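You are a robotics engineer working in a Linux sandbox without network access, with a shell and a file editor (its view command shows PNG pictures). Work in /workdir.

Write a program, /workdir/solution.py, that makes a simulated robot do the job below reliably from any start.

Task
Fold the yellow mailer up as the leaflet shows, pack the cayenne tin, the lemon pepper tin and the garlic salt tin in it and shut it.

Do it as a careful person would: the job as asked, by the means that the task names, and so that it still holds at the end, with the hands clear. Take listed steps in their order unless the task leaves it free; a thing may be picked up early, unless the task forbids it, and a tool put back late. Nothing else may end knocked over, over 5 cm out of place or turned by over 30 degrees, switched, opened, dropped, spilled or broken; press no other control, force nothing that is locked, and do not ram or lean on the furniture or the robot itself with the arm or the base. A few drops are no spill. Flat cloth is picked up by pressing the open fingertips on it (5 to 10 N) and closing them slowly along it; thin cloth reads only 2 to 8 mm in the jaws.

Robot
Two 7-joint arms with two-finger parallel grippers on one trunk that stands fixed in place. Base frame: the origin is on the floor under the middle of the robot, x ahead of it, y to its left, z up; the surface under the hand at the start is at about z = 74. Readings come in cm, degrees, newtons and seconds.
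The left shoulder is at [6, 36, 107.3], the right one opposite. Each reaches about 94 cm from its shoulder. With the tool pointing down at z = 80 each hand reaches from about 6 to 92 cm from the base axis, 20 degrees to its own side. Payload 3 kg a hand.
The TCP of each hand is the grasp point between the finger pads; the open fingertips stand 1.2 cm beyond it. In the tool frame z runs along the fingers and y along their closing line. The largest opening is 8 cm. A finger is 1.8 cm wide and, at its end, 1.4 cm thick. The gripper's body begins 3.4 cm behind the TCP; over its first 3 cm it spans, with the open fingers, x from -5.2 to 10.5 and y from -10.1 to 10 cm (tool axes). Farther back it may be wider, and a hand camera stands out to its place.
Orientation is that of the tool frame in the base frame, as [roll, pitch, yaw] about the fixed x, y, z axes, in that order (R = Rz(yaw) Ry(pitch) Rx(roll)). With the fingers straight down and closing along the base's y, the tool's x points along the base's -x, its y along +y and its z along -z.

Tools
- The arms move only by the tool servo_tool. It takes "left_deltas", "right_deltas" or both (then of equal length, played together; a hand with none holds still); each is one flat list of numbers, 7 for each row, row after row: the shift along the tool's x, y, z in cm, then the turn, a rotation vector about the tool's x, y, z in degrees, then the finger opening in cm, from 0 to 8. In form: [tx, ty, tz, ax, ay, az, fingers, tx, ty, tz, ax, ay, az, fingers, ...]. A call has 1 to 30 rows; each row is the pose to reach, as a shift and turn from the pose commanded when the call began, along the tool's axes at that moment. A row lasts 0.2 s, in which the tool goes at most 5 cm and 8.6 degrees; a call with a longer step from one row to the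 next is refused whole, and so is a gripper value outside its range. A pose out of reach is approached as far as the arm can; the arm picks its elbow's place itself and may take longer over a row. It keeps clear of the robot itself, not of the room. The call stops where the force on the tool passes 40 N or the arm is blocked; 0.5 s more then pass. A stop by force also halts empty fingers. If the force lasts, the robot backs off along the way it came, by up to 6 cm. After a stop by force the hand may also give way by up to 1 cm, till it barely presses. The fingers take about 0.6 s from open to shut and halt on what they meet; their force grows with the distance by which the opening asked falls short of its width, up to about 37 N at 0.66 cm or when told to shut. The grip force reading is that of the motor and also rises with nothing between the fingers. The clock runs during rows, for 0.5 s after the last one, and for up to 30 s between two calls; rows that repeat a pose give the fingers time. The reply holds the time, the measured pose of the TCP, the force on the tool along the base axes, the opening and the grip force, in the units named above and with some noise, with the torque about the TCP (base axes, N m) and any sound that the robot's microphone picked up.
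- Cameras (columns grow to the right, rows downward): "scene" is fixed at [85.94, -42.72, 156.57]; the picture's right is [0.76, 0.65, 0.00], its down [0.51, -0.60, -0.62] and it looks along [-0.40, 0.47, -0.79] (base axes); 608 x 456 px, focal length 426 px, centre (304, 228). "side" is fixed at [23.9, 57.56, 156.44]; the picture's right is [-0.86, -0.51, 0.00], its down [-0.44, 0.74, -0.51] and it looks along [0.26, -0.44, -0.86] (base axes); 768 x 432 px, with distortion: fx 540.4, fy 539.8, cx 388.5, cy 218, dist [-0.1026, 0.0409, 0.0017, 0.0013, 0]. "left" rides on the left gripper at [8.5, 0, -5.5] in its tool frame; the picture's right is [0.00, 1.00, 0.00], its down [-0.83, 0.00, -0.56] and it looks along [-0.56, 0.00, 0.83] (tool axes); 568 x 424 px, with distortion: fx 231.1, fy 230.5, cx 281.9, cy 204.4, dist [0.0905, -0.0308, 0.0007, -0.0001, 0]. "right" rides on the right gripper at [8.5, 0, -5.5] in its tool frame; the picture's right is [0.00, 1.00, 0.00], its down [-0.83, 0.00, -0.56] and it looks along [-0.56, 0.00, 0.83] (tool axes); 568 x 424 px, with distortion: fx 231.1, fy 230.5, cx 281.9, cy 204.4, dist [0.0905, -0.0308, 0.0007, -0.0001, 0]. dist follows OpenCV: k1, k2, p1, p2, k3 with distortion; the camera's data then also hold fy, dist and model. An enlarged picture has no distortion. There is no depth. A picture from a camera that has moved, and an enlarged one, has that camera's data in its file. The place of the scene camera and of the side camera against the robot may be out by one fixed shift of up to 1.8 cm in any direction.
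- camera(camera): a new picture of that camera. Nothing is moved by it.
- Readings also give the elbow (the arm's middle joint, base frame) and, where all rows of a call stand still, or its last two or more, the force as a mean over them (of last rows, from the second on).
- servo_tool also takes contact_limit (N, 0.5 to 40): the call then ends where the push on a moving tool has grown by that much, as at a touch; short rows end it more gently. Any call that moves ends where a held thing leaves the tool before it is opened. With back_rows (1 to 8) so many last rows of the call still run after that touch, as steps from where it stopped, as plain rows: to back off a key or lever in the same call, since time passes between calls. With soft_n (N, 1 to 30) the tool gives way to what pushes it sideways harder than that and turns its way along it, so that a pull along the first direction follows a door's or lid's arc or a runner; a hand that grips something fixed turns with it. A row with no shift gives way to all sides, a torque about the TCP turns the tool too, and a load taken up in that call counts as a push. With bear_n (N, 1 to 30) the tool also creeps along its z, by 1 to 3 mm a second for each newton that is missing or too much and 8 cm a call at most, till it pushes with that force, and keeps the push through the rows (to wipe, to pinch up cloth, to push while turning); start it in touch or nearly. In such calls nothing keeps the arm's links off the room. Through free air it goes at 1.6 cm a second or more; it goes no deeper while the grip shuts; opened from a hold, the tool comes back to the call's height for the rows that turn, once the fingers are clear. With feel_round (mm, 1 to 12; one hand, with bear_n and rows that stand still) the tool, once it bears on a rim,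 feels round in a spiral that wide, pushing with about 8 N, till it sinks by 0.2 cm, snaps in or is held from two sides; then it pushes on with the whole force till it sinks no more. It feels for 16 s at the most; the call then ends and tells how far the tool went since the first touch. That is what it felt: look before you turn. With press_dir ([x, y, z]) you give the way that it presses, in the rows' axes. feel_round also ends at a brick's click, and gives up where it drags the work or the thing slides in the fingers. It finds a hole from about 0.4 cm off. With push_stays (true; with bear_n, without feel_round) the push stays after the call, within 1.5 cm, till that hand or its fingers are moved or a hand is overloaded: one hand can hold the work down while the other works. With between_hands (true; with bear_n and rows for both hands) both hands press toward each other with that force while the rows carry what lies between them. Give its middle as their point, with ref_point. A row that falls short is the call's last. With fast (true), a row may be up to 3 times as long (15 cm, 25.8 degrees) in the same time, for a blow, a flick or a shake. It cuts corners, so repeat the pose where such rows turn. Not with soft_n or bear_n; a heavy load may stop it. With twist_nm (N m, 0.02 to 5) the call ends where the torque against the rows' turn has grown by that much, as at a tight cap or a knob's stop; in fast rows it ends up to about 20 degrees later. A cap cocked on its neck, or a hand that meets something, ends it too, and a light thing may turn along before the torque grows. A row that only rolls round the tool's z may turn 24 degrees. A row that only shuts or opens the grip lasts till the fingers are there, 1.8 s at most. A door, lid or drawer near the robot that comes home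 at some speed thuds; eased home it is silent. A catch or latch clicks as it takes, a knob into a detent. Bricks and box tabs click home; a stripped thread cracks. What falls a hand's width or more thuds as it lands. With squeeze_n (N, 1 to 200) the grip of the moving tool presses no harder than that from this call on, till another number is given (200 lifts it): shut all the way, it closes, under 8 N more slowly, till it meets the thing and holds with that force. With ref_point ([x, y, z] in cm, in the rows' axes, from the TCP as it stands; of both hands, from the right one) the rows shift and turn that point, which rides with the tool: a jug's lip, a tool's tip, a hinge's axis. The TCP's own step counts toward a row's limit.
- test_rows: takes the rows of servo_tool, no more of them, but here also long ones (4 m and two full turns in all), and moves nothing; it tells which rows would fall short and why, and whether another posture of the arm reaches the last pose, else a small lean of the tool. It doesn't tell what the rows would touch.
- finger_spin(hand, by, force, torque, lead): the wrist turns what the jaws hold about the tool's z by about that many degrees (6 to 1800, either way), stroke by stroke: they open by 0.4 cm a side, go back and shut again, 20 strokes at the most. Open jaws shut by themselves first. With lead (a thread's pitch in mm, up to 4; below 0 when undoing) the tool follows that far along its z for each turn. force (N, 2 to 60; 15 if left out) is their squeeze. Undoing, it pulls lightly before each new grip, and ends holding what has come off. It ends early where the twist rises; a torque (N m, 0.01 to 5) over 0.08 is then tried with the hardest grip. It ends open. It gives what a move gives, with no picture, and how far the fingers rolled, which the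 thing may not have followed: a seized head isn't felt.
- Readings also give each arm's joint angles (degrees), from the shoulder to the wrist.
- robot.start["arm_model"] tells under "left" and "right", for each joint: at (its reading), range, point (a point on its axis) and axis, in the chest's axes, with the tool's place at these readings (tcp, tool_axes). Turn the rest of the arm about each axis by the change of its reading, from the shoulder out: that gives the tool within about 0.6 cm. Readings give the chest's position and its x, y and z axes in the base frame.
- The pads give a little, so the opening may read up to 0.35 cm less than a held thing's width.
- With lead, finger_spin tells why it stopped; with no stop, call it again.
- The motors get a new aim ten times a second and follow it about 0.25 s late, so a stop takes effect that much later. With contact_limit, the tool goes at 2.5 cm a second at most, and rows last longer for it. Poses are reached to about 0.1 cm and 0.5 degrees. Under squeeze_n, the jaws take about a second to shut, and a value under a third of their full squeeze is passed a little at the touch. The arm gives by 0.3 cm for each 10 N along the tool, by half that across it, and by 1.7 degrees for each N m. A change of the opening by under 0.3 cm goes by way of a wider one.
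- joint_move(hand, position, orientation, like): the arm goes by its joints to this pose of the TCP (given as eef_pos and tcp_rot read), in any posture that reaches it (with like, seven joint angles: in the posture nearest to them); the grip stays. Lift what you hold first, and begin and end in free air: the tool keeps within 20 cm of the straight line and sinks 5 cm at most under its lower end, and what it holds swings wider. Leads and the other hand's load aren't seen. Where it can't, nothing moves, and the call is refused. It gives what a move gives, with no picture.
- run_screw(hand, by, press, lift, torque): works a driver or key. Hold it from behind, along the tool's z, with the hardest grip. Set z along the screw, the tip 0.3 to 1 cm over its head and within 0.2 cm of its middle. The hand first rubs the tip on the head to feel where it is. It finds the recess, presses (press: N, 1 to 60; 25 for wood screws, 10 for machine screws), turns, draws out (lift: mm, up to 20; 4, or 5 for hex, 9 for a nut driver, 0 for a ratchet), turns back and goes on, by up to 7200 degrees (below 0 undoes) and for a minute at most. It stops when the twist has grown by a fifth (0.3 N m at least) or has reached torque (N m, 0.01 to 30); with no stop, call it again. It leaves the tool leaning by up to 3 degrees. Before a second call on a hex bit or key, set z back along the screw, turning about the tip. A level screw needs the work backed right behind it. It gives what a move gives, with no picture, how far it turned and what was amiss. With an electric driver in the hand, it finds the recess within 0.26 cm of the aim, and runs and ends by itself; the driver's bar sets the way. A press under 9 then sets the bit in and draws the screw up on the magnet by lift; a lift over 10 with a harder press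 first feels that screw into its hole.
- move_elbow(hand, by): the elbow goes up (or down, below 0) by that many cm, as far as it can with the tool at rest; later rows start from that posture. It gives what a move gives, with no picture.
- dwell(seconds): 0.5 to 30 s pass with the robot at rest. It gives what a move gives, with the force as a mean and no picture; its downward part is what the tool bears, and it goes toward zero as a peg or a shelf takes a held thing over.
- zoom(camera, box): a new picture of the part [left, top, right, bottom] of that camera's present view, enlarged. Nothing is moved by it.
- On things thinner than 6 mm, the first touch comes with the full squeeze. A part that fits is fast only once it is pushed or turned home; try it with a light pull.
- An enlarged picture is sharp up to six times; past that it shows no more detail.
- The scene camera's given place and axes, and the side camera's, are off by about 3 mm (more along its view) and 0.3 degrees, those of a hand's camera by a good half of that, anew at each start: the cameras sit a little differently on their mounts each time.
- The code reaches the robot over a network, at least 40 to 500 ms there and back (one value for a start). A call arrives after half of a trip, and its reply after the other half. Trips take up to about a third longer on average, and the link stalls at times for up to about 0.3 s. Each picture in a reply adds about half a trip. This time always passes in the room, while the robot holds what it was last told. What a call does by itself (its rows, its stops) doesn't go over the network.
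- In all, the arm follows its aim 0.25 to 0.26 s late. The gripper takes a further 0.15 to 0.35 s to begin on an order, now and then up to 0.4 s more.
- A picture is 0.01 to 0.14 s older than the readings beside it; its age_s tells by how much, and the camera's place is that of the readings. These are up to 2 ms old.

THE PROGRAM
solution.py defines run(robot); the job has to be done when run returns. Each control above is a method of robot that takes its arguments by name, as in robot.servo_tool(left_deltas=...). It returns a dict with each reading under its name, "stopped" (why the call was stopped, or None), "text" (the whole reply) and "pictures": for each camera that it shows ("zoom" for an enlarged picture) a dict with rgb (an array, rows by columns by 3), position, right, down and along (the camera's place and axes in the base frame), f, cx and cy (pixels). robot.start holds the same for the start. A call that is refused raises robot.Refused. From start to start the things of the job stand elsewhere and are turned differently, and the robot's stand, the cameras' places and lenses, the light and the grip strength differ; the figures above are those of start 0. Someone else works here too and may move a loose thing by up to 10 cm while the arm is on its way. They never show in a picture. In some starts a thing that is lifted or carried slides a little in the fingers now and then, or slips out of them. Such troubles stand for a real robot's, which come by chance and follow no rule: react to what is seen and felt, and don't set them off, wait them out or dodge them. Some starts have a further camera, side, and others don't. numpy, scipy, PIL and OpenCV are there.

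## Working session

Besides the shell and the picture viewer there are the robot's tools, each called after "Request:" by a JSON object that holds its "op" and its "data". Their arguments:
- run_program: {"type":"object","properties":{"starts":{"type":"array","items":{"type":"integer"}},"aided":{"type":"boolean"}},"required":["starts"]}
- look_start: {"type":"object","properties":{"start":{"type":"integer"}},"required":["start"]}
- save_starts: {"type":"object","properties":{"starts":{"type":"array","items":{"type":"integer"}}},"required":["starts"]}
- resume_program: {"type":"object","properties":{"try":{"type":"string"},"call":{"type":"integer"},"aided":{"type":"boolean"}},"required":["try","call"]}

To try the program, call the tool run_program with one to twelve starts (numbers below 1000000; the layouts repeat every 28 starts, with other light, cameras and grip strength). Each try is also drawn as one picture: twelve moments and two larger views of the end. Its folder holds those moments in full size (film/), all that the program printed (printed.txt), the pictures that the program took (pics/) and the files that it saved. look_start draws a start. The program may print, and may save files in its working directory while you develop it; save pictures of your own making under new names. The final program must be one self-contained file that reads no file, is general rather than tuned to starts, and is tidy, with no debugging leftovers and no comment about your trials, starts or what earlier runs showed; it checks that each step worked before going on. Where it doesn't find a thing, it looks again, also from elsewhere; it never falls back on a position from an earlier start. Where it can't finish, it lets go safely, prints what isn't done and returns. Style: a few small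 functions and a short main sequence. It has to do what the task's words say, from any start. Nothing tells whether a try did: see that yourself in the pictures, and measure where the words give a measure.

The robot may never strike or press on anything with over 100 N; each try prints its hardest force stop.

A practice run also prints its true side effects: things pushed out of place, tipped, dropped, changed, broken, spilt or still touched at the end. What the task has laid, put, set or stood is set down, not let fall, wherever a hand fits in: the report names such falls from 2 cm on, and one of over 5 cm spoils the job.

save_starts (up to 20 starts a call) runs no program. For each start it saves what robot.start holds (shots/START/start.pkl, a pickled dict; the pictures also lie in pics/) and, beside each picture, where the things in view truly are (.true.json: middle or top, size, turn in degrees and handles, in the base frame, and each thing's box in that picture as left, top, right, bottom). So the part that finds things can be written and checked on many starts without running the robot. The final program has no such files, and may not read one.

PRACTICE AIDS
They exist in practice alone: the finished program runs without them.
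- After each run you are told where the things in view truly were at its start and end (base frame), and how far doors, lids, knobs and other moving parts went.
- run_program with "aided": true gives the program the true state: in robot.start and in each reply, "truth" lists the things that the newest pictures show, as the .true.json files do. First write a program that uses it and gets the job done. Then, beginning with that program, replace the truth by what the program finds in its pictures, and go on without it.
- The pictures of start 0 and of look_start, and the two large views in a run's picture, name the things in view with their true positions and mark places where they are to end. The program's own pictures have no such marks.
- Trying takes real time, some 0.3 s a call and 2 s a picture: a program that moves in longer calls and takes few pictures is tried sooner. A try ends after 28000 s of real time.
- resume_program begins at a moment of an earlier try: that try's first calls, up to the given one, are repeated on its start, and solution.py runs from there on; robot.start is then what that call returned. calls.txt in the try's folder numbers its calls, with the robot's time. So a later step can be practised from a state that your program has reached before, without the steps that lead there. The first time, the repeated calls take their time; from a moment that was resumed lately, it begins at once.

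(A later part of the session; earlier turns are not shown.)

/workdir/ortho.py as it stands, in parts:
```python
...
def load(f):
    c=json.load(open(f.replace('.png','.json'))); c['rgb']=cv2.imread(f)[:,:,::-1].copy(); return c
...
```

```bash
cd /workdir && cat mk.sh last.sh mont.py ortho.py fk.py && ls shots/0 shots/0/pics && cat shots/0/pics/*scene.true.json | head -c 5000; cat solution.py | tail -n 15
```

```text
#!/bin/bash
cat /workdir/lib0.py - > /workdir/solution.py
#!/bin/bash
# last.sh N cols scale : montage of the last N program pictures of the newest run
d=$(ls -d runs/* | tail -1); python3 mont.py pics/b.jpg ${2:-2} ${3:-1} $(ls $d/pics/*.png | grep -v '/000_' | tail -${1:-2})
import sys
from PIL import Image, ImageDraw
out=sys.argv[1]; cols=int(sys.argv[2]); sc=float(sys.argv[3]); fs=sys.argv[4:]
ims=[Image.open(f).convert('RGB') for f in fs]
w=int(max(i.size[0] for i in ims)*sc); h=int(max(i.size[1] for i in ims)*sc)
rows=(len(ims)+cols-1)//cols
im=Image.new('RGB',(w*cols,h*rows))
for j,i in enumerate(ims):
    i=i.resize((int(i.size[0]*sc),int(i.size[1]*sc)),Image.LANCZOS)
    ImageDraw.Draw(i).text((3,3),fs[j].split('/')[-1],fill=(255,0,255))
    im.paste(i,((j%cols)*w,(j//cols)*h))
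im.save(out,quality=90)
import numpy as np, cv2, json, glob
def load(f):
    c=json.load(open(f.replace('.png','.json'))); c['rgb']=cv2.imread(f)[:,:,::-1].copy(); return c
def proj(c,P):
    d=P-np.array(c['position']); z=d@np.array(c['along']); x=d@np.array(c['right'])/z; y=d@np.array(c['down'])/z
    if 'dist' in c:
        k1,k2,p1,p2,k3=c['dist']; r2=x*x+y*y; k=1+k1*r2+k2*r2*r2
        x,y=x*k+2*p1*x*y+p2*(r2+2*x*x), y*k+p1*(r2+2*y*y)+2*p2*x*y
    return c['cx']+c['f']*x, c['cy']+c.get('fy',c['f'])*y
if __name__=='__main__':
    S=36
    u,v=np.meshgrid(np.arange(-24*S,24*S)/S, -np.arange(-28*S,13*S)/S)
    a=np.radians(-89); P=np.stack([50.3+u*np.cos(a)-v*np.sin(a),18.9+u*np.sin(a)+v*np.cos(a),0*u+74.28],-1)
    out=np.zeros(u.shape+(3,),np.uint8)
    for f in ['runs/004_start12/pics/002_left.png']+sorted(glob.glob('runs/004_start12/pics/*zoom.png')):
        c=load(f); x,y=proj(c,P); h,w=c['rgb'].shape[:2]
        im=cv2.remap(c['rgb'],x.astype('f4'),y.astype('f4'),cv2.INTER_LINEAR); ok=(x>1)&(y>1)&(x<w-2)&(y<h-2); out[ok]=im[ok]
    for k in range(-24,25,2):
        cv2.putText(out,str(k),((k+24)*S-6,12),0,0.4,(255,255,255)); 
        for j in range(-12,29,2): cv2.circle(out,((k+24)*S,(28-j)*S),1,(0,0,255),-1)
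    for j in range(-12,29,2): cv2.putText(out,str(j),(2,(28-j)*S+4),0,0.4,(255,255,255))
    cv2.imwrite('pics/a.jpg',out[:,:,::-1])
import numpy as np, pickle
from scipy.spatial.transform import Rotation as Ro
AM=pickle.load(open('/workdir/shots/25/start.pkl','rb'))['arm_model']
def fk(h,q,am=AM):
    m=am[h]; R=np.eye(3); t=np.array([0,0,107.3]); P=[];Ax=[]
    for p,a,q0,qq in zip(m['point'],m['axis'],m['at'],q):
        p=np.array(p);a=np.array(a)/np.linalg.norm(a); P.append(R@p+t); Ax.append(R@a)
        r=Ro.from_rotvec(a*np.radians(qq-q0)).as_matrix(); t=t+R@(p-r@p); R=R@r
    return np.array(P),np.array(Ax),R@m['tcp']+t,R@np.array(m['tool_axes']).T
A=np.array
Q0={'left':A([5.,10,2,115,0,52,6]),'right':A([15.,5,5,120,0,53,17])}
def ik(h,tip,R,q=None,n=60):
    q=(Q0[h] if q is None else q).astype(float).copy(); rg=A(AM[h]['range'])
    tgt=A(tip)-1.2*R[:,2]
    for i in range(n):
        P,Ax,t,Rc=fk(h,q); e=np.r_[tgt-t,20*Ro.from_matrix(R@Rc.T).as_rotvec()]
        if np.abs(e).max()<0.01: break
        J=np.vstack([np.cross(Ax,t-P).T,20*Ax.T]); d=J.T@np.linalg.solve(J@J.T+4*np.eye(6),e)
        d*=min(1,0.25/np.abs(d).max()); q+=np.degrees(d); q[:6]=np.clip(q[:6],rg[:6,0],rg[:6,1])
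    q[6]=(q[6]+225)%360-225
    return q,np.abs(e).max()
def spheres(h,q):
    P,Ax,t,R=fk(h,q); W=P[5]; y=Ax[5]*(-1 if h=='left' else 1); f=Ax[4]*np.sign(Ax[4]@(W-P[3])); x,yy,z=R.T; tip=t+1.2*z
    caps=[(P[3]-5*Ax[3],P[3]+5*Ax[3],6.5),(W-36*f,W-23*f,6),(W-22*f+4*y,W-5*f+8.5*y,4),(W,W+8.5*y,5.2),(W,tip-21.9*z,5),(tip-26*z,tip-14*z,4.8),
      (tip-14*z,tip-14*z+6*yy,3.2),(tip-7.6*z-7.5*yy,tip-7.6*z+7.5*yy,3),(tip-7.3*z+9*x,tip-12*z+4*x,1.9),(tip-1.2*z,tip-5*z,1.2),(tip-8*z-3.6*x,tip-8*z-3*x,1.6)]
    return A([[*(a+(b-a)*s),r] for a,b,r in caps for s in np.linspace(0,1,6)])
def gap(ql,qr):
    a,b=spheres('left',ql)[:42],spheres('right',qr)[:42]
    d=np.linalg.norm(a[:,None,:3]-b[None,:,:3],axis=2)-a[:,None,3]-b[None,:,3]; i=np.unravel_index(d.argmin(),d.shape); return float(round(d.min(),1)),int(i[0]//6),int(i[1]//6)
def check(frame,L,Rr):
    from lib0 import rot,Z
    M=rot(Z,frame[2]); o=A([frame[0],frame[1],74.])
    (ql,el),(qr,er)=ik('left',o+M@A(L[0],float),M@L[1]),ik('right',o+M@A(Rr[0],float),M@Rr[1])
    return gap(ql,qr),float(round(el,1)),float(round(er,1)),ql.round().astype(int),qr.round().astype(int)
shots/0:
pics
start.pkl

shots/0/pics:
000_left.json
000_left.png
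000_left.true.json
000_right.json
000_right.png
000_right.true.json
000_scene.json
000_scene.png
000_scene.true.json
000_side.json
000_side.png
000_side.true.json
{"time_s": 0.0, "things": [{"name": "yellow mailer", "centre": [40.9, 18.7, 74.1], "size": [19.6, 10.3, 0.3], "yaw": -118.0, "tilt": 0, "foot_top_z": [74.0, 74.3], "box": [280, 168, 364, 215]}, {"name": "cayenne tin", "centre": [62.7, -19.7, 75.6], "size": [7.8, 4.9, 1.6], "yaw": 156.0, "tilt": 0, "foot_top_z": [74.8, 76.4], "box": [267, 323, 303, 368]}, {"name": "yellow mailer inside", "top": [41.3, 18.5, 74.3], "size": [15.2, 7.6], "yaw": -118.0}, {"name": "lemon pepper tin", "centre": [58.8, -27.3, 75.6], "size": [7.8, 4.9, 1.6], "yaw": 151.0, "tilt": 0, "foot_top_z": [74.8, 76.4], "box": [227, 338, 260, 384]}, {"name": "garlic salt tin", "centre": [54.9, -34.8, 75.6], "size": [7.8, 4.9, 1.6], "yaw": 157.0, "tilt": 0, "foot_top_z": [74.8, 76.4], "box": [182, 353, 219, 401]}, {"name": "yellow mailer leaflet", "centre": [79.9, 16.9, 87.3], "size": [42.0, 19.3, 26.5], "yaw": -103.0, "tilt": 0, "foot_top_z": [74.0, 100.5], "box": [352, 168, 586, 367]}, {"name": "yellow mailer left lid wing", "centre": [60.2, 20.9, 74.1], "handles": [[62.0, 22.2, 74.1]], "moves": "turns", "axis": [0.89, -0.47, 0.0], "pivot": [59.0, 19.0, 74.1], "now": 0.0, "shut_open": [90.0, 0.0], "box": [371, 211, 403, 238]}, {"name": "yellow mailer tuck flap", "centre": [61.8, 7.7, 74.1], "handles": [[63.4, 6.9, 74.1]], "moves": "turns", "axis": [-0.47, -0.89, 0.0], "pivot": [59.5, 9.0, 74.1], "now": -0.0, "shut_open": [90.0, 0.0], "box": [325, 241, 395, 278]}, {"name": "yellow mailer lid", "centre": [55.1, 11.3, 74.1], "moves": "turns", "axis": [-0.47, -0.89, 0.0], "pivot": [50.7, 13.6, 74.1], "now": -0.0, "shut_open": [90.0, 0.0], "box": [307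, 211, 390, 263]}, {"name": "yellow mailer left back ear", "centre": [53.4, 25.4, 74.1], "handles": [[53.9, 27.1, 74.1]], "moves": "turns", "axis": [0.89, -0.47, 0.0], "pivot": [52.6, 23.3, 74.1], "now": 0.0, "shut_open": [90.0, 0.0], "box": [364, 190, 387, 209]}, {"name": "small teal board", "centre": [58.8, -27.3, 74.4], "size": [12.0, 26.0, 0.8], "yaw": 153.0, "tilt": 0, "foot_top_z": [74.0, 74.8], "box": [173, 316, 315, 417]}, {"name": "yellow mailer back wall", "centre": [48.1, 15.0, 74.1], "moves": "turns", "axis": [-0.47, -0.89, 0.0], "pivot": [45.5, 16.3, 74.1], "now": -0.0, "shut_open": [90.0, 0.0], "box": [295, 194, 374, 232]}, {"name": "yellow mailer left outer wall", "centre": [46.9, 30.1, 74.1], "moves": "turns", "axis": [0.89, -0.47, 0.0], "pivot": [45.5, 27.4, 74.1], "now": -0.0, "shut_open": [90.0, 0.0], "box": [348, 162, 385, 194]}, {"name": "yellow mailer left wall top", "centre": [48.4, 33.0, 74.1], "moves": "turns", "axis": [0.89, -0.47, 0.0], "pivot": [48.2, 32.7, 74.1], "now": -0.0, "shut_open": [90.0, 0.0], "box": [368, 163, 386, 187]}, {"name": "yellow mailer left inner wall", "centre": [49.9, 35.8, 74.1], "handles": [[50.9, 37.7, 74.1]], "moves": "turns", "axis": [0.89, -0.47, 0.0], "pivot": [48.5, 33.3, 74.1], "now": -0.0, "shut_open": [90.0, 0.0], "box": [369, 158, 404, 186]}, {"name": "yellow mailer right lid wing", "centre": [50.1, 1.7, 74.1], "handles": [[50.0, -0.6, 74.1]], "moves": "turns", "axis": [-0.89, 0.47, 0.0], "pivot": [50.9, 3.6, 74.1], "now": 0.0, "shut_open": [90.0, 0.0], "box": [294, 231, 321, 261]}]}    G([P(42,tilt(hand(a),90,l),s,0,u) for a,l,s,u in ((-90,30,8.2,-3),(-90,42,7.4,-3),(-135,42,7,-2),(-180,42,7,1.5))],step=0.8,turn=7,tag='square')
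    G([S(42,6.5,-44,g) for g in (1.5,3,4.5,6,6.6)],step=0.5,tag='opened')
    def T(th,t,r,s):
        p,q=tuckpt(th,t,r,BW),lidpt(th,s,0.14,BW); d=q-p
        return S(th,s,np.degrees(np.arctan2(d[2],d[1])),np.linalg.norm(d))
    for a in ((42,45,3.8,6.5),(42,60,3.7,6.4),(42,75,3.6,6.2),(41,90,3.4,5.9),(40,102,3.3,5.6),(37,110,3.2,5.2)): G(T(*a),step=0.3,turn=4,tag=str(a))
    for a in ((31,110,3.1,4.6),(26,108,2.7,4.5),(21,104,2.1,4.5),(16,99,1.6,4.5)): G(T(*a),step=0.3,tag=str(a))
    b.snap('scene',(0,0,6),16); b.snap('left',(0,-3,7),10)
    G(S(14,4.7,0,6.9),step=0.3,tag='14'); G(S(6,5,0,6.9),step=0.3,tag='6');G(S(0,5,0,6.9),step=0.3,tag='0');G(S(-4,5,0,6.9),step=0.3,tag='-4')
    G((b.pose('left')[0]+4*Z,),step=0.5,tag='up')
    b.go(right=(b.pose('right')[0]+[3,0,5],),left=((-15,0,20),),step=1); b.dwell(10)
    b.snap('scene',(0,0,6),16)
def job(b,robot):
    b.frame(*truth_pose(robot.start)); b.cmd['right'][2]=5; b.cmd['left'][2]=4
    holddown(b,29); shut(b)
```

```bash
cd /workdir && python3 - <<'E'
import cv2,numpy as np,glob
ims=[]
for s in range(28):
    f=glob.glob(f'shots/{s}/pics/*scene.png')[0]
    im=cv2.imread(f); im=cv2.resize(im,(400,300)); cv2.putText(im,str(s),(5,20),0,0.7,(0,0,255),2); ims.append(im)
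cv2.imwrite('pics/a.jpg',np.vstack([np.hstack(ims[i*4:i*4+4]) for i in range(4)]))
cv2.imwrite('pics/b.jpg',np.vstack([np.hstack(ims[16+i*4:16+i*4+4]) for i in range(3)]))
E
```

```text
(no output)
```

View /workdir/pics/a.jpg

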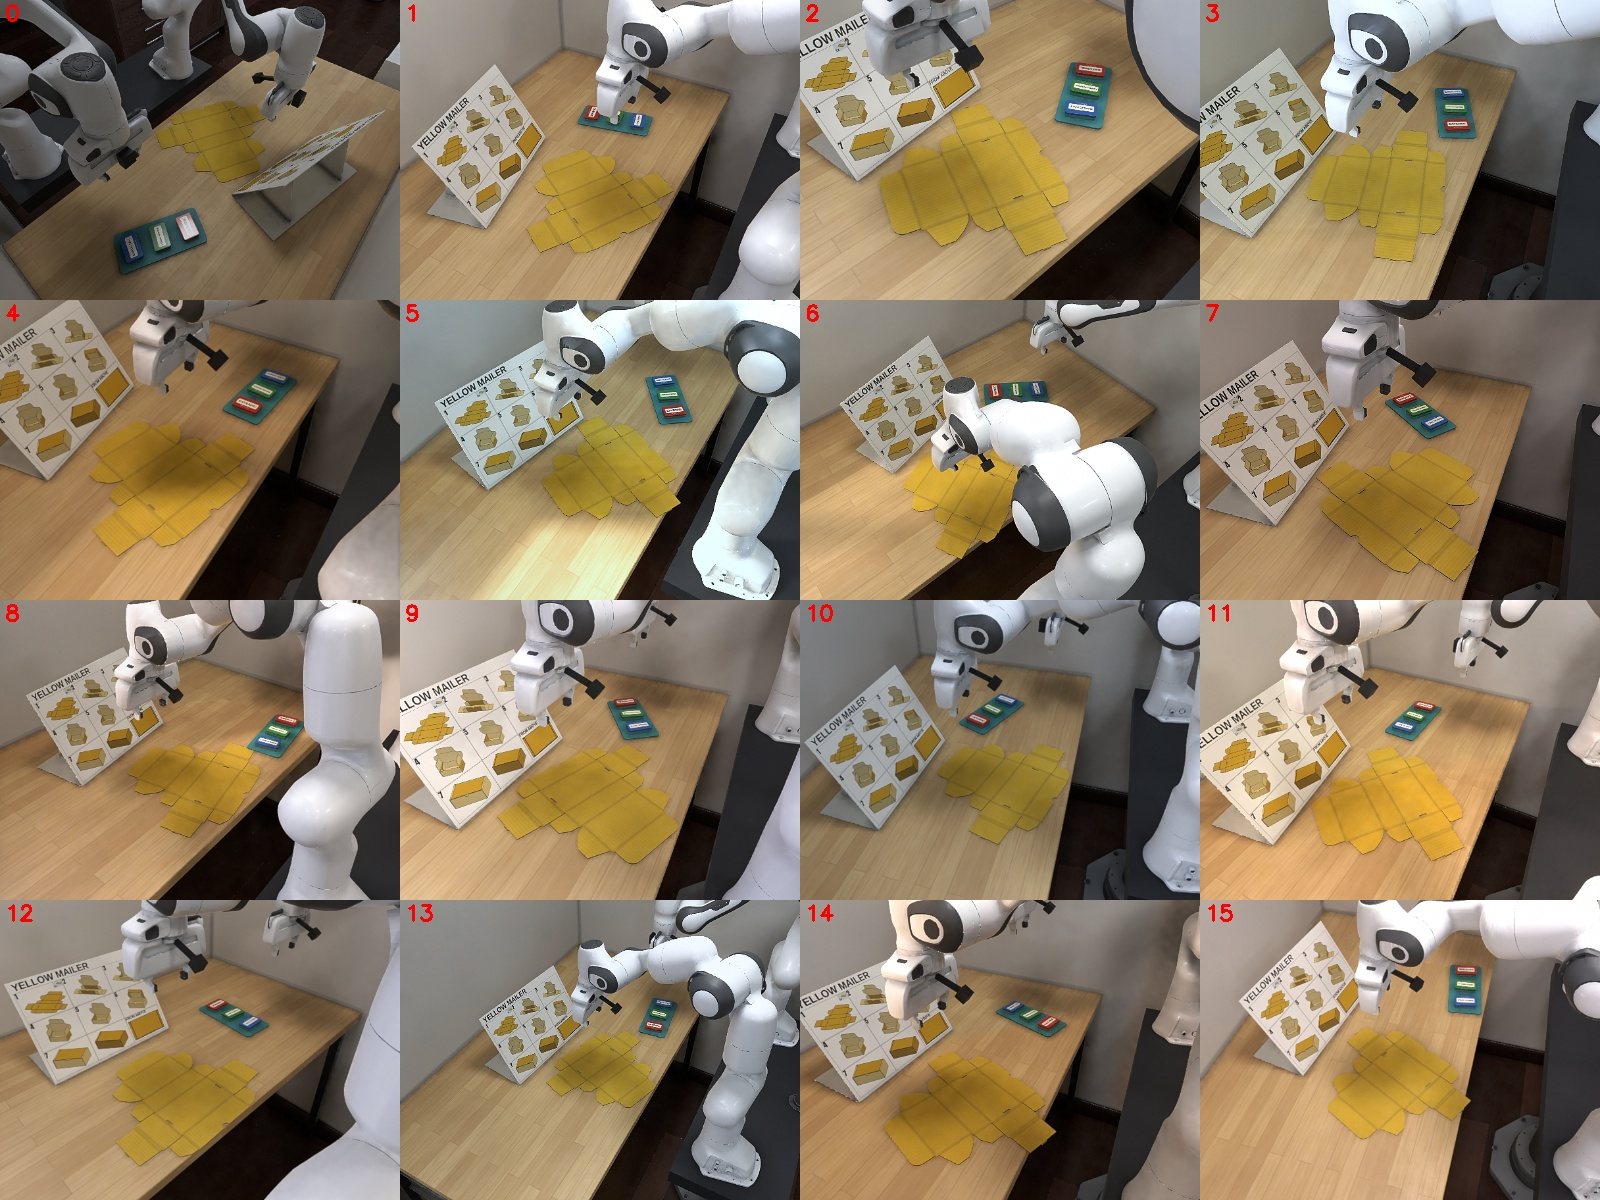

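```bash
cd /workdir && python3 - <<'E'
import cv2,numpy as np,glob
ims=[]
for s in range(28):
    f=glob.glob(f'shots/{s}/pics/*left.png')[0]
    im=cv2.imread(f); im=cv2.resize(im,(400,300)); cv2.putText(im,str(s),(5,20),0,0.7,(0,0,255),2); ims.append(im)
cv2.imwrite('pics/a.jpg',np.vstack([np.hstack(ims[i*4:i*4+4]) for i in range(4)]))
E
cat lay.py; cat tab.py | head -50; python3 - <<'E'
import pickle,numpy as np
for s in range(28):
    d=pickle.load(open(f'/workdir/shots/{s}/start.pkl','rb'))
    p=d['pictures']; print(s,d['left_eef_pos'],d['right_eef_pos'],[(k,v['rgb'].shape[:2],round(v['f'])) for k,v in p.items()],np.round(p['scene']['position']))
E
```

```text
import numpy as np, cv2, pickle, sys
from ortho import proj
S=2.6
tiles=[]
for i in range(28):
    s=pickle.load(open(f'shots/{i}/start.pkl','rb'))
    y,x=np.meshgrid(np.arange(80,-60,-1/S),np.arange(115,20,-1/S)); P=np.stack([x,y,0*x+74],-1)
    out=np.zeros(x.shape+(3,),np.uint8); best=np.full(x.shape,-1.)
    for n in ('side','scene'):
        c=s['pictures'][n]; u,v=proj(c,P); h,w=c['rgb'].shape[:2]
        im=cv2.remap(c['rgb'],u.astype('f4'),v.astype('f4'),cv2.INTER_LINEAR); ok=(u>1)&(v>1)&(u<w-2)&(v<h-2)
        sat=cv2.blur(cv2.cvtColor(im,cv2.COLOR_RGB2HSV)[...,1].astype(float),(5,5)); ok&=sat>best; out[ok]=im[ok]; best[ok]=sat[ok]
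    for a in range(30,111,10):
        for b in range(-60,81,10): cv2.circle(out,(int((80-b)*S),int((115-a)*S)),2 if (a==50 and b==0) else 1,(0,0,255) if b else (255,0,0),-1)
    cv2.putText(out,str(i),(2,14),0,0.5,(255,0,255),2); tiles.append(out)
tiles+=[tiles[0]*0]*2
cv2.imwrite('pics/a.jpg',np.vstack([np.hstack(tiles[k*5:k*5+5]) for k in range(6)])[:,:,::-1])
import json,glob,numpy as np
def things(i):
    th={}
    for f in glob.glob(f'shots/{i}/pics/*.true.json'):
        for t in json.load(open(f))['things']: th[t['name']]=t
    return th
if __name__=='__main__':
  for i in range(28):
    th=things(i); m=th['yellow mailer']; l=th.get('yellow mailer leaflet',dict(yaw=0,centre=[0,0],size=[0,0])); b=th.get('small teal board',dict(yaw=0,centre=[0,0],size=[0,0]))
    def corners(t):
        a=np.radians(t['yaw']); e=np.exp(1j*a); c=t['centre'][0]+1j*t['centre'][1]
        return np.array([c+e*(sx*t['size'][0]/2+1j*sy*t['size'][1]/2) for sx in(-1,1) for sy in (-1,1)])
    lc=corners(l); lc=lc[np.argsort(lc.real)[:2]]; lc=lc[np.argsort(lc.imag)]; bc=corners(b); bm=bc[np.argmax(bc.imag)]
    print(i,'M',m['centre'][:2],m['yaw'],'| leaflet front',np.round(lc,0),'| board left corner',np.round(bm,0), 'dR %.0f'%np.hypot(m['centre'][0]-6,m['centre'][1]+36))
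0 [65.76, 19.56, 98.09] [47.47, -25.81, 100.79] [('scene', (456, 608), 426), ('right', (424, 568), 231), ('left', (424, 568), 231), ('side', (432, 768), 540)] [ 86. -43. 157.]
1 [47.74, 19.08, 108.02] [65.42, -23.46, 107.68] [('scene', (456, 608), 626), ('right', (424, 568), 231), ('left', (424, 568), 231), ('side', (432, 768), 374)] [ 12.  94. 166.]
2 [60.41, 28.94, 105.59] [64.18, -19.5, 105.43] [('scene', (456, 608), 626), ('right', (424, 568), 231), ('left', (424, 568), 231), ('side', (432, 768), 481)] [ 13.  58. 145.]
3 [62.04, 19.85, 104.14] [58.33, -29.89, 102.5] [('scene', (456, 608), 522), ('right', (424, 568), 231), ('left', (424, 568), 231), ('side', (432, 768), 402)] [ 32.  66. 150.]
4 [52.41, 15.65, 102.06] [53.32, -20.22, 106.84] [('scene', (456, 608), 599), ('right', (424, 568), 231), ('left', (424, 568), 231), ('side', (432, 768), 540)] [ 14.  68. 147.]
5 [55.3, 31.97, 102.93] [56.64, -19.69, 106.98] [('scene', (456, 608), 626), ('right', (424, 568), 231), ('left', (424, 568), 231), ('side', (432, 768), 462)] [  7.  96. 176.]
6 [52.07, 28.35, 98.26] [66.78, -18.99, 106.0] [('scene', (456, 608), 590), ('right', (424, 568), 231), ('left', (424, 568), 231), ('side', (432, 768), 470)] [ -3.  62. 187.]
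7 [57.74, 26.84, 106.02] [64.03, -27.79, 106.52] [('scene', (456, 608), 518), ('right', (424, 568), 231), ('left', (424, 568), 231), ('side', (432, 768), 450)] [ 31.  71. 137.]
8 [62.8, 24.54, 98.43] [59.22, -29.76, 105.91] [('scene', (456, 608), 626), ('right', (424, 568), 231), ('left', (424, 568), 231), ('side', (432, 768), 418)] [ -9.  93. 153.]
9 [54.21, 23.36, 98.61] [53.17, -24.03, 100.57] [('scene', (456, 608), 498), ('right', (424, 568), 231), ('left', (424, 568), 231), ('side', (432, 768), 540)] [ 19.  76. 132.]
10 [64.65, 25.36, 104.91] [48.16, -21.93, 101.39] [('scene', (456, 608), 626), ('right', (424, 568), 231), ('left', (424, 568), 231), ('side', (432, 768), 540)] [ 31. 108. 162.]
11 [63.65, 23.85, 105.68] [48.85, -24.73, 99.19] [('scene', (456, 608), 471), ('right', (424, 568), 231), ('left', (424, 568), 231), ('side', (432, 768), 540)] [ 25.  68. 139.]
12 [58.39, 18.68, 107.32] [60.21, -30.35, 101.48] [('scene', (456, 608), 504), ('right', (424, 568), 231), ('left', (424, 568), 231), ('side', (432, 768), 432)] [  6.  62. 140.]
13 [59.79, 22.59, 102.91] [52.01, -20.44, 106.2] [('scene', (456, 608), 626), ('right', (424, 568), 231), ('left', (424, 568), 231), ('side', (432, 768), 540)] [  4. 121. 196.]
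14 [61.16, 28.72, 100.92] [59.86, -18.93, 107.87] [('scene', (456, 608), 487), ('right', (424, 568), 231), ('left', (424, 568), 231), ('side', (432, 768), 540)] [ 20.  80. 137.]
15 [65.69, 19.2, 105.19] [50.73, -31.35, 101.7] [('scene', (456, 608), 626), ('right', (424, 568), 231), ('left', (424, 568), 231), ('side', (432, 768), 458)] [ 39.  92. 179.]
16 [58.92, 21.5, 108.21] [51.49, -23.06, 104.65] [('scene', (456, 608), 626), ('right', (424, 568), 231), ('left', (424, 568), 231), ('side', (432, 768), 427)] [ 32. 109. 149.]
17 [56.55, 19.11, 97.75] [54.77, -30.57, 103.54] [('scene', (456, 608), 626), ('right', (424, 568), 231), ('left', (424, 568), 231), ('side', (432, 768), 515)] [ 34. 117. 202.]
18 [48.26, 5.07, 102.94] [57.68, -36.12, 98.11] [('scene', (456, 608), 507), ('right', (424, 568), 231), ('left', (424, 568), 231), ('side', (432, 768), 483)] [ 35.  57. 159.]
19 [65.76, 20.98, 100.15] [50.1, -27.6, 106.73] [('scene', (456, 608), 558), ('right', (424, 568), 231), ('left', (424, 568), 231), ('side', (432, 768), 409)] [ 40.  77. 144.]
20 [51.8, 18.64, 104.13] [54.61, -21.52, 99.32] [('scene', (456, 608), 626), ('right', (424, 568), 231), ('left', (424, 568), 231), ('side', (432, 768), 487)] [-12.  92. 155.]
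21 [52.15, 28.2, 99.88] [61.43, -21.98, 101.39] [('scene', (456, 608), 626), ('right', (424, 568), 231), ('left', (424, 568), 231), ('side', (432, 768), 409)] [-29. 170. 199.]
22 [54.03, 23.37, 104.14] [57.23, -13.72, 99.42] [('scene', (456, 608), 626), ('right', (424, 568), 231), ('left', (424, 568), 231), ('side', (432, 768), 443)] [ -1.  61. 146.]
23 [58.1, 28.73, 100.56] [54.74, -17.98, 106.68] [('scene', (456, 608), 513), ('right', (424, 568), 231), ('left', (424, 568), 231), ('side', (432, 768), 462)] [102.  67. 135.]
24 [56.83, 35.76, 101.86] [60.2, -18.1, 106.51] [('scene', (456, 608), 626), ('right', (424, 568), 231), ('left', (424, 568), 231), ('side', (432, 768), 498)] [ 12. 110. 150.]
25 [59.84, 29.88, 99.04] [58.37, -19.72, 101.46] [('scene', (456, 608), 467), ('right', (424, 568), 231), ('left', (424, 568), 231), ('side', (432, 768), 540)] [ 10.  68. 142.]
26 [52.33, 24.02, 103.39] [60.97, -15.16, 106.29] [('scene', (456, 608), 521), ('right', (424, 568), 231), ('left', (424, 568), 231), ('side', (432, 768), 540)] [ 39.  77. 145.]
27 [59.18, 35.81, 106.07] [59.38, -21.62, 99.29] [('scene', (456, 608), 440), ('right', (424, 568), 231), ('left', (424, 568), 231), ('side', (432, 768), 343)] [ 20.  81. 143.]
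```

View /workdir/pics/a.jpg

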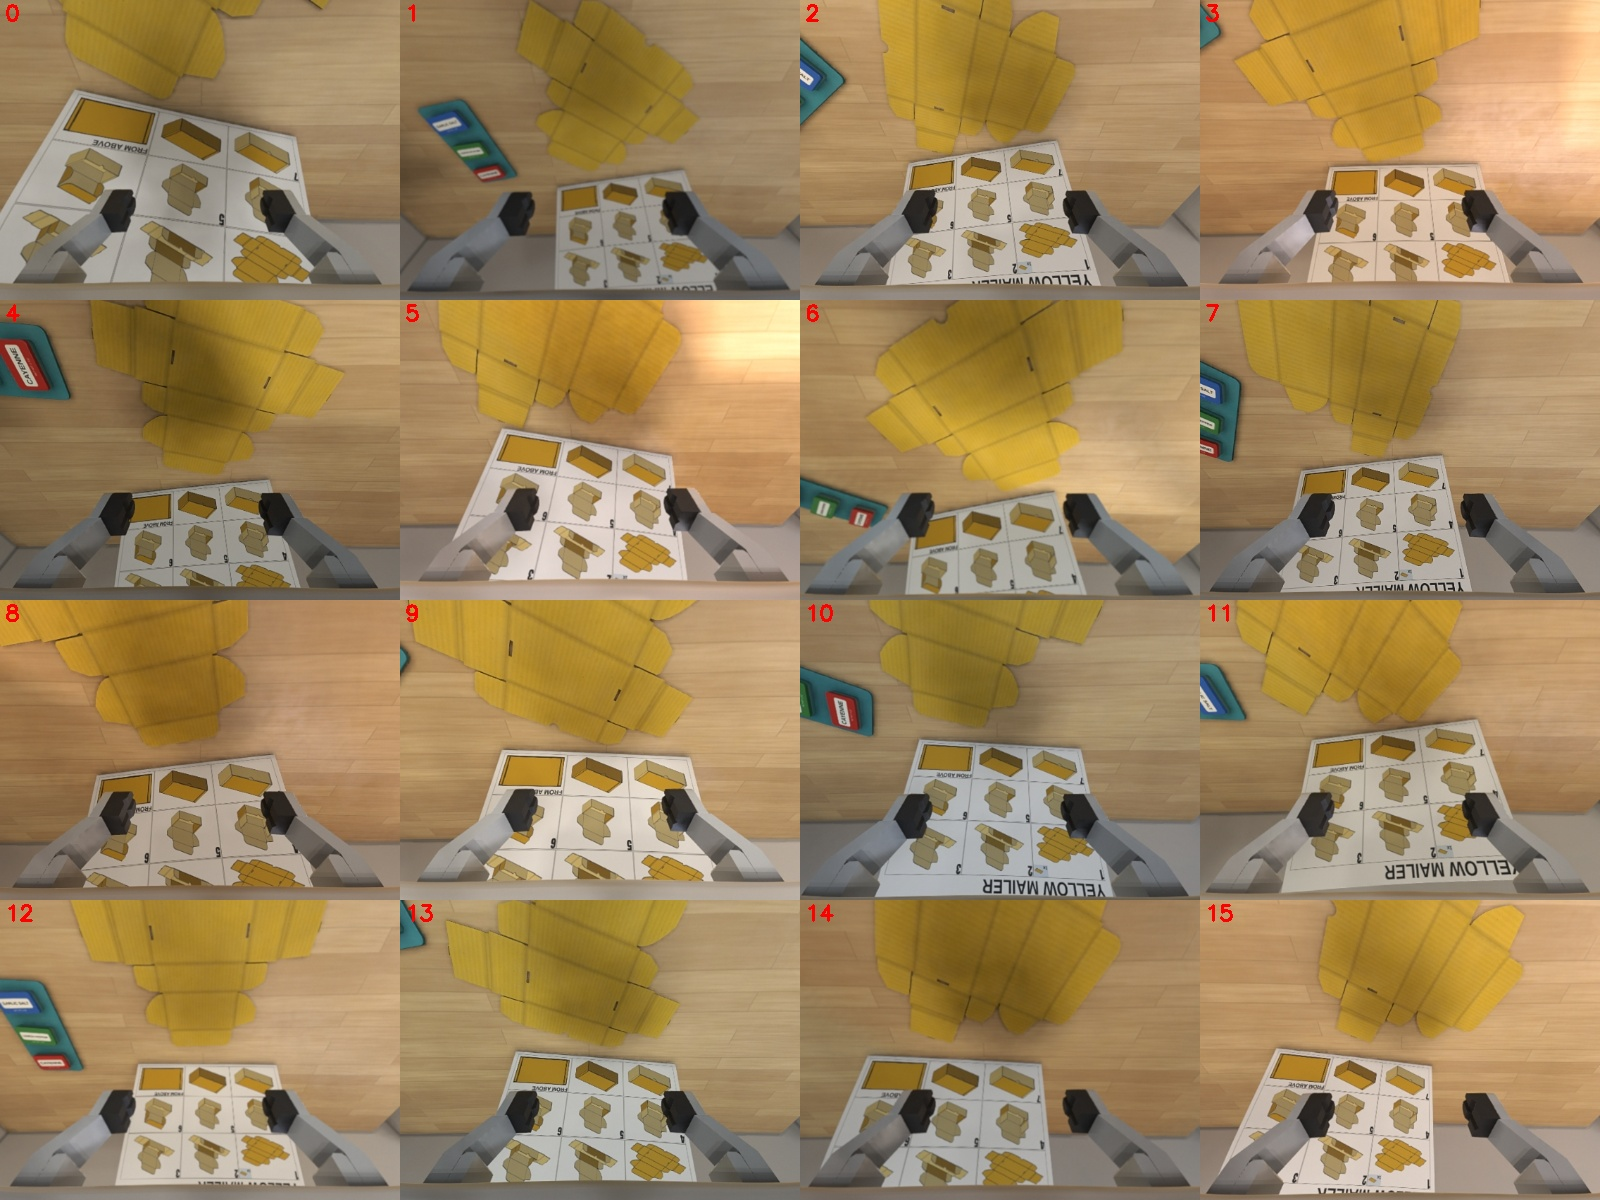

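```bash
cd /workdir && grep -il -E 'drag|push|spin' runs/*/printed.txt; ls runs | head -20; ls runs/005*; for r in $(grep -il -E 'drag|spin' runs/*/printed.txt | head -4); do echo == $r; head -c 2200 $r; done; python3 lay.py
```

```text
runs/006_start12/printed.txt
runs/007_start12/printed.txt
runs/008_start12/printed.txt
runs/012_start12/printed.txt
runs/014_start14/printed.txt
runs/016_start14/printed.txt
runs/017_start14/printed.txt
runs/018_start14/printed.txt
runs/019_start14/printed.txt
runs/020_start14/printed.txt
runs/021_start14/printed.txt
runs/022_start14/printed.txt
runs/023_start5/printed.txt
runs/024_start5/printed.txt
runs/025_start5/printed.txt
runs/026_start5/printed.txt
runs/027_start25/printed.txt
runs/061_start14/printed.txt
003_start9
004_start12
005_start12
006_start12
007_start12
008_start12
009_start12
010_start12
011_start12
012_start12
013_start12
014_start14
015_start14
016_start14
017_start14
018_start14
019_start14
020_start14
021_start14
022_start14
calls.txt
film.png
printed.txt
solution.py
== runs/014_start14/printed.txt
[2]  t=2.4 L tip[ 0.01  1.96 11.92] cmd[-0.  2. 12.] F[-0.3 -0.   0.8] g7.98
[3]  t=3.6 L tip[-0.07  1.86  0.91] cmd[-0.  2.  1.] F[ 0.3 -0.3  0.3] g7.98
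[4] press t=5.4 L tip[0.08 1.92 0.32] cmd[-0.  2.  0.] F[0.1 0.5 5.3] g7.99
[5] drag t=7.7 L tip[-0.02  1.98  0.31] cmd[0. 2. 0.] F[0.3 1.9 8.2] g8.0
[6]  t=9.0 L tip[-0.14  2.06 12.04] cmd[ 0.  2. 12.] F[-0.4  0.3  0.2] g8.01
   [7]  M[52.3, 21.8, 74.2],-21.0,0
(np.float64(52.257142857142846), np.float64(21.799999999999997), np.float64(-21.303412004928813))
[8]  t=12.6 L tip[-0.09 15.   10.17] cmd[ 0.  28.5  8. ] F[-0.   0.6 -0.2] g0.0 R tip[ 10.84 -22.55  26.26] cmd[ -0. -10.  20.] F[-0.8 -0.7 -0.3] g6.99
[9]  t=14.9 L tip[-0.05 14.89  3.19] cmd[ 0.  28.5  1. ] F[ 0.4 -0.5  0. ] g0.0 R tip[ 12.98 -18.93   7.34] cmd[ 0.  -4.   1.5] F[-0.6 -0.1 -0.5] g6.99
[10] hold t=16.6 L tip[-0.35 14.83  2.12] cmd[ 0.   28.2  -0.02] F[0.2 0.2 0.3] g0.0 R tip[ 12.93 -18.78   5.84] cmd[ 0. -4.  0.] F[ 0.2 -0.2  0.4] g6.99
[11] edge t=18.4 L tip[-1.56 14.7   2.13] cmd[-0.  26.9  0. ] F[-0.5 -0.2  0.3] g0.0
   [11]  M[52.3, 21.8, 74.2],-21.0,0
[12] arc t=21.2 L tip[-4.87 14.26  6.83] cmd[ 0.   23.63  4.7 ] F[ 0.1 -0.6  0. ] g0.0
   [12]  M[52.3, 21.8, 74.2],-21.0,0
[13] down t=22.4 L tip[-4.32 14.21  5.09] cmd[-0.  24.2  3. ] F[-0.1  0.1 -0.2] g0.0
   [13]  M[52.3, 21.8, 74.2],-21.0,0
[14] curl t=26.7 L tip[-21.77  11.9   19.27] cmd[-0.    6.51 17.15] F[-0.4 -0.3  0.3] g0.0
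   [14]  M[52.3, 21.8, 74.2],-21.0,0
   [15]  M[52.3, 21.8, 74.2],-21.0,0
   [16]  M[52.3, 21.8, 74.2],-21.0,0
[17] under t=30.1 L tip[-15.47  12.85   6.22] cmd[-0.  13.   4.2] F[0.1 1.  0.1] g0.0
   [17]  M[52.3, 21.8, 74.2],-21.0,0
   [18]  M[52.3, 21.8, 74.2],-21.0,0
[19] 90 t=32.0 L tip[-22.41  11.98   6.74] cmd[0.   5.93 4.7 ] F[-0.8 -0.3 -0.5] g0.0
   [19]  M[52.3, 21.8, 74.2],-21.0,0
   [20]  M[52.3, 21.8, 74.2],-21.0,0
[21] 120 t=33.5 L tip[-24.99  11.53   6.27] cmd[-0.    3.39  4.17] F[-0.5 -0.5 -0.8] g0.0
   [21]  M[52.3, 21.8, 74.2],-21.0,0
[22] 150 t=35.2 L tip[-27.62  11.2    4.99] cmd[0.   0.72 2.86] F[0.6 0.  0. ] g0.0
   [22]  M[52.3, 21.8, 74.2],-21.0,0
   [23]  M[52.3, 21.8, 74.2],-21.0,0
[24] dwell t=42.1 L tip[-27.62  11.2    5.  ] cmd[0.
```

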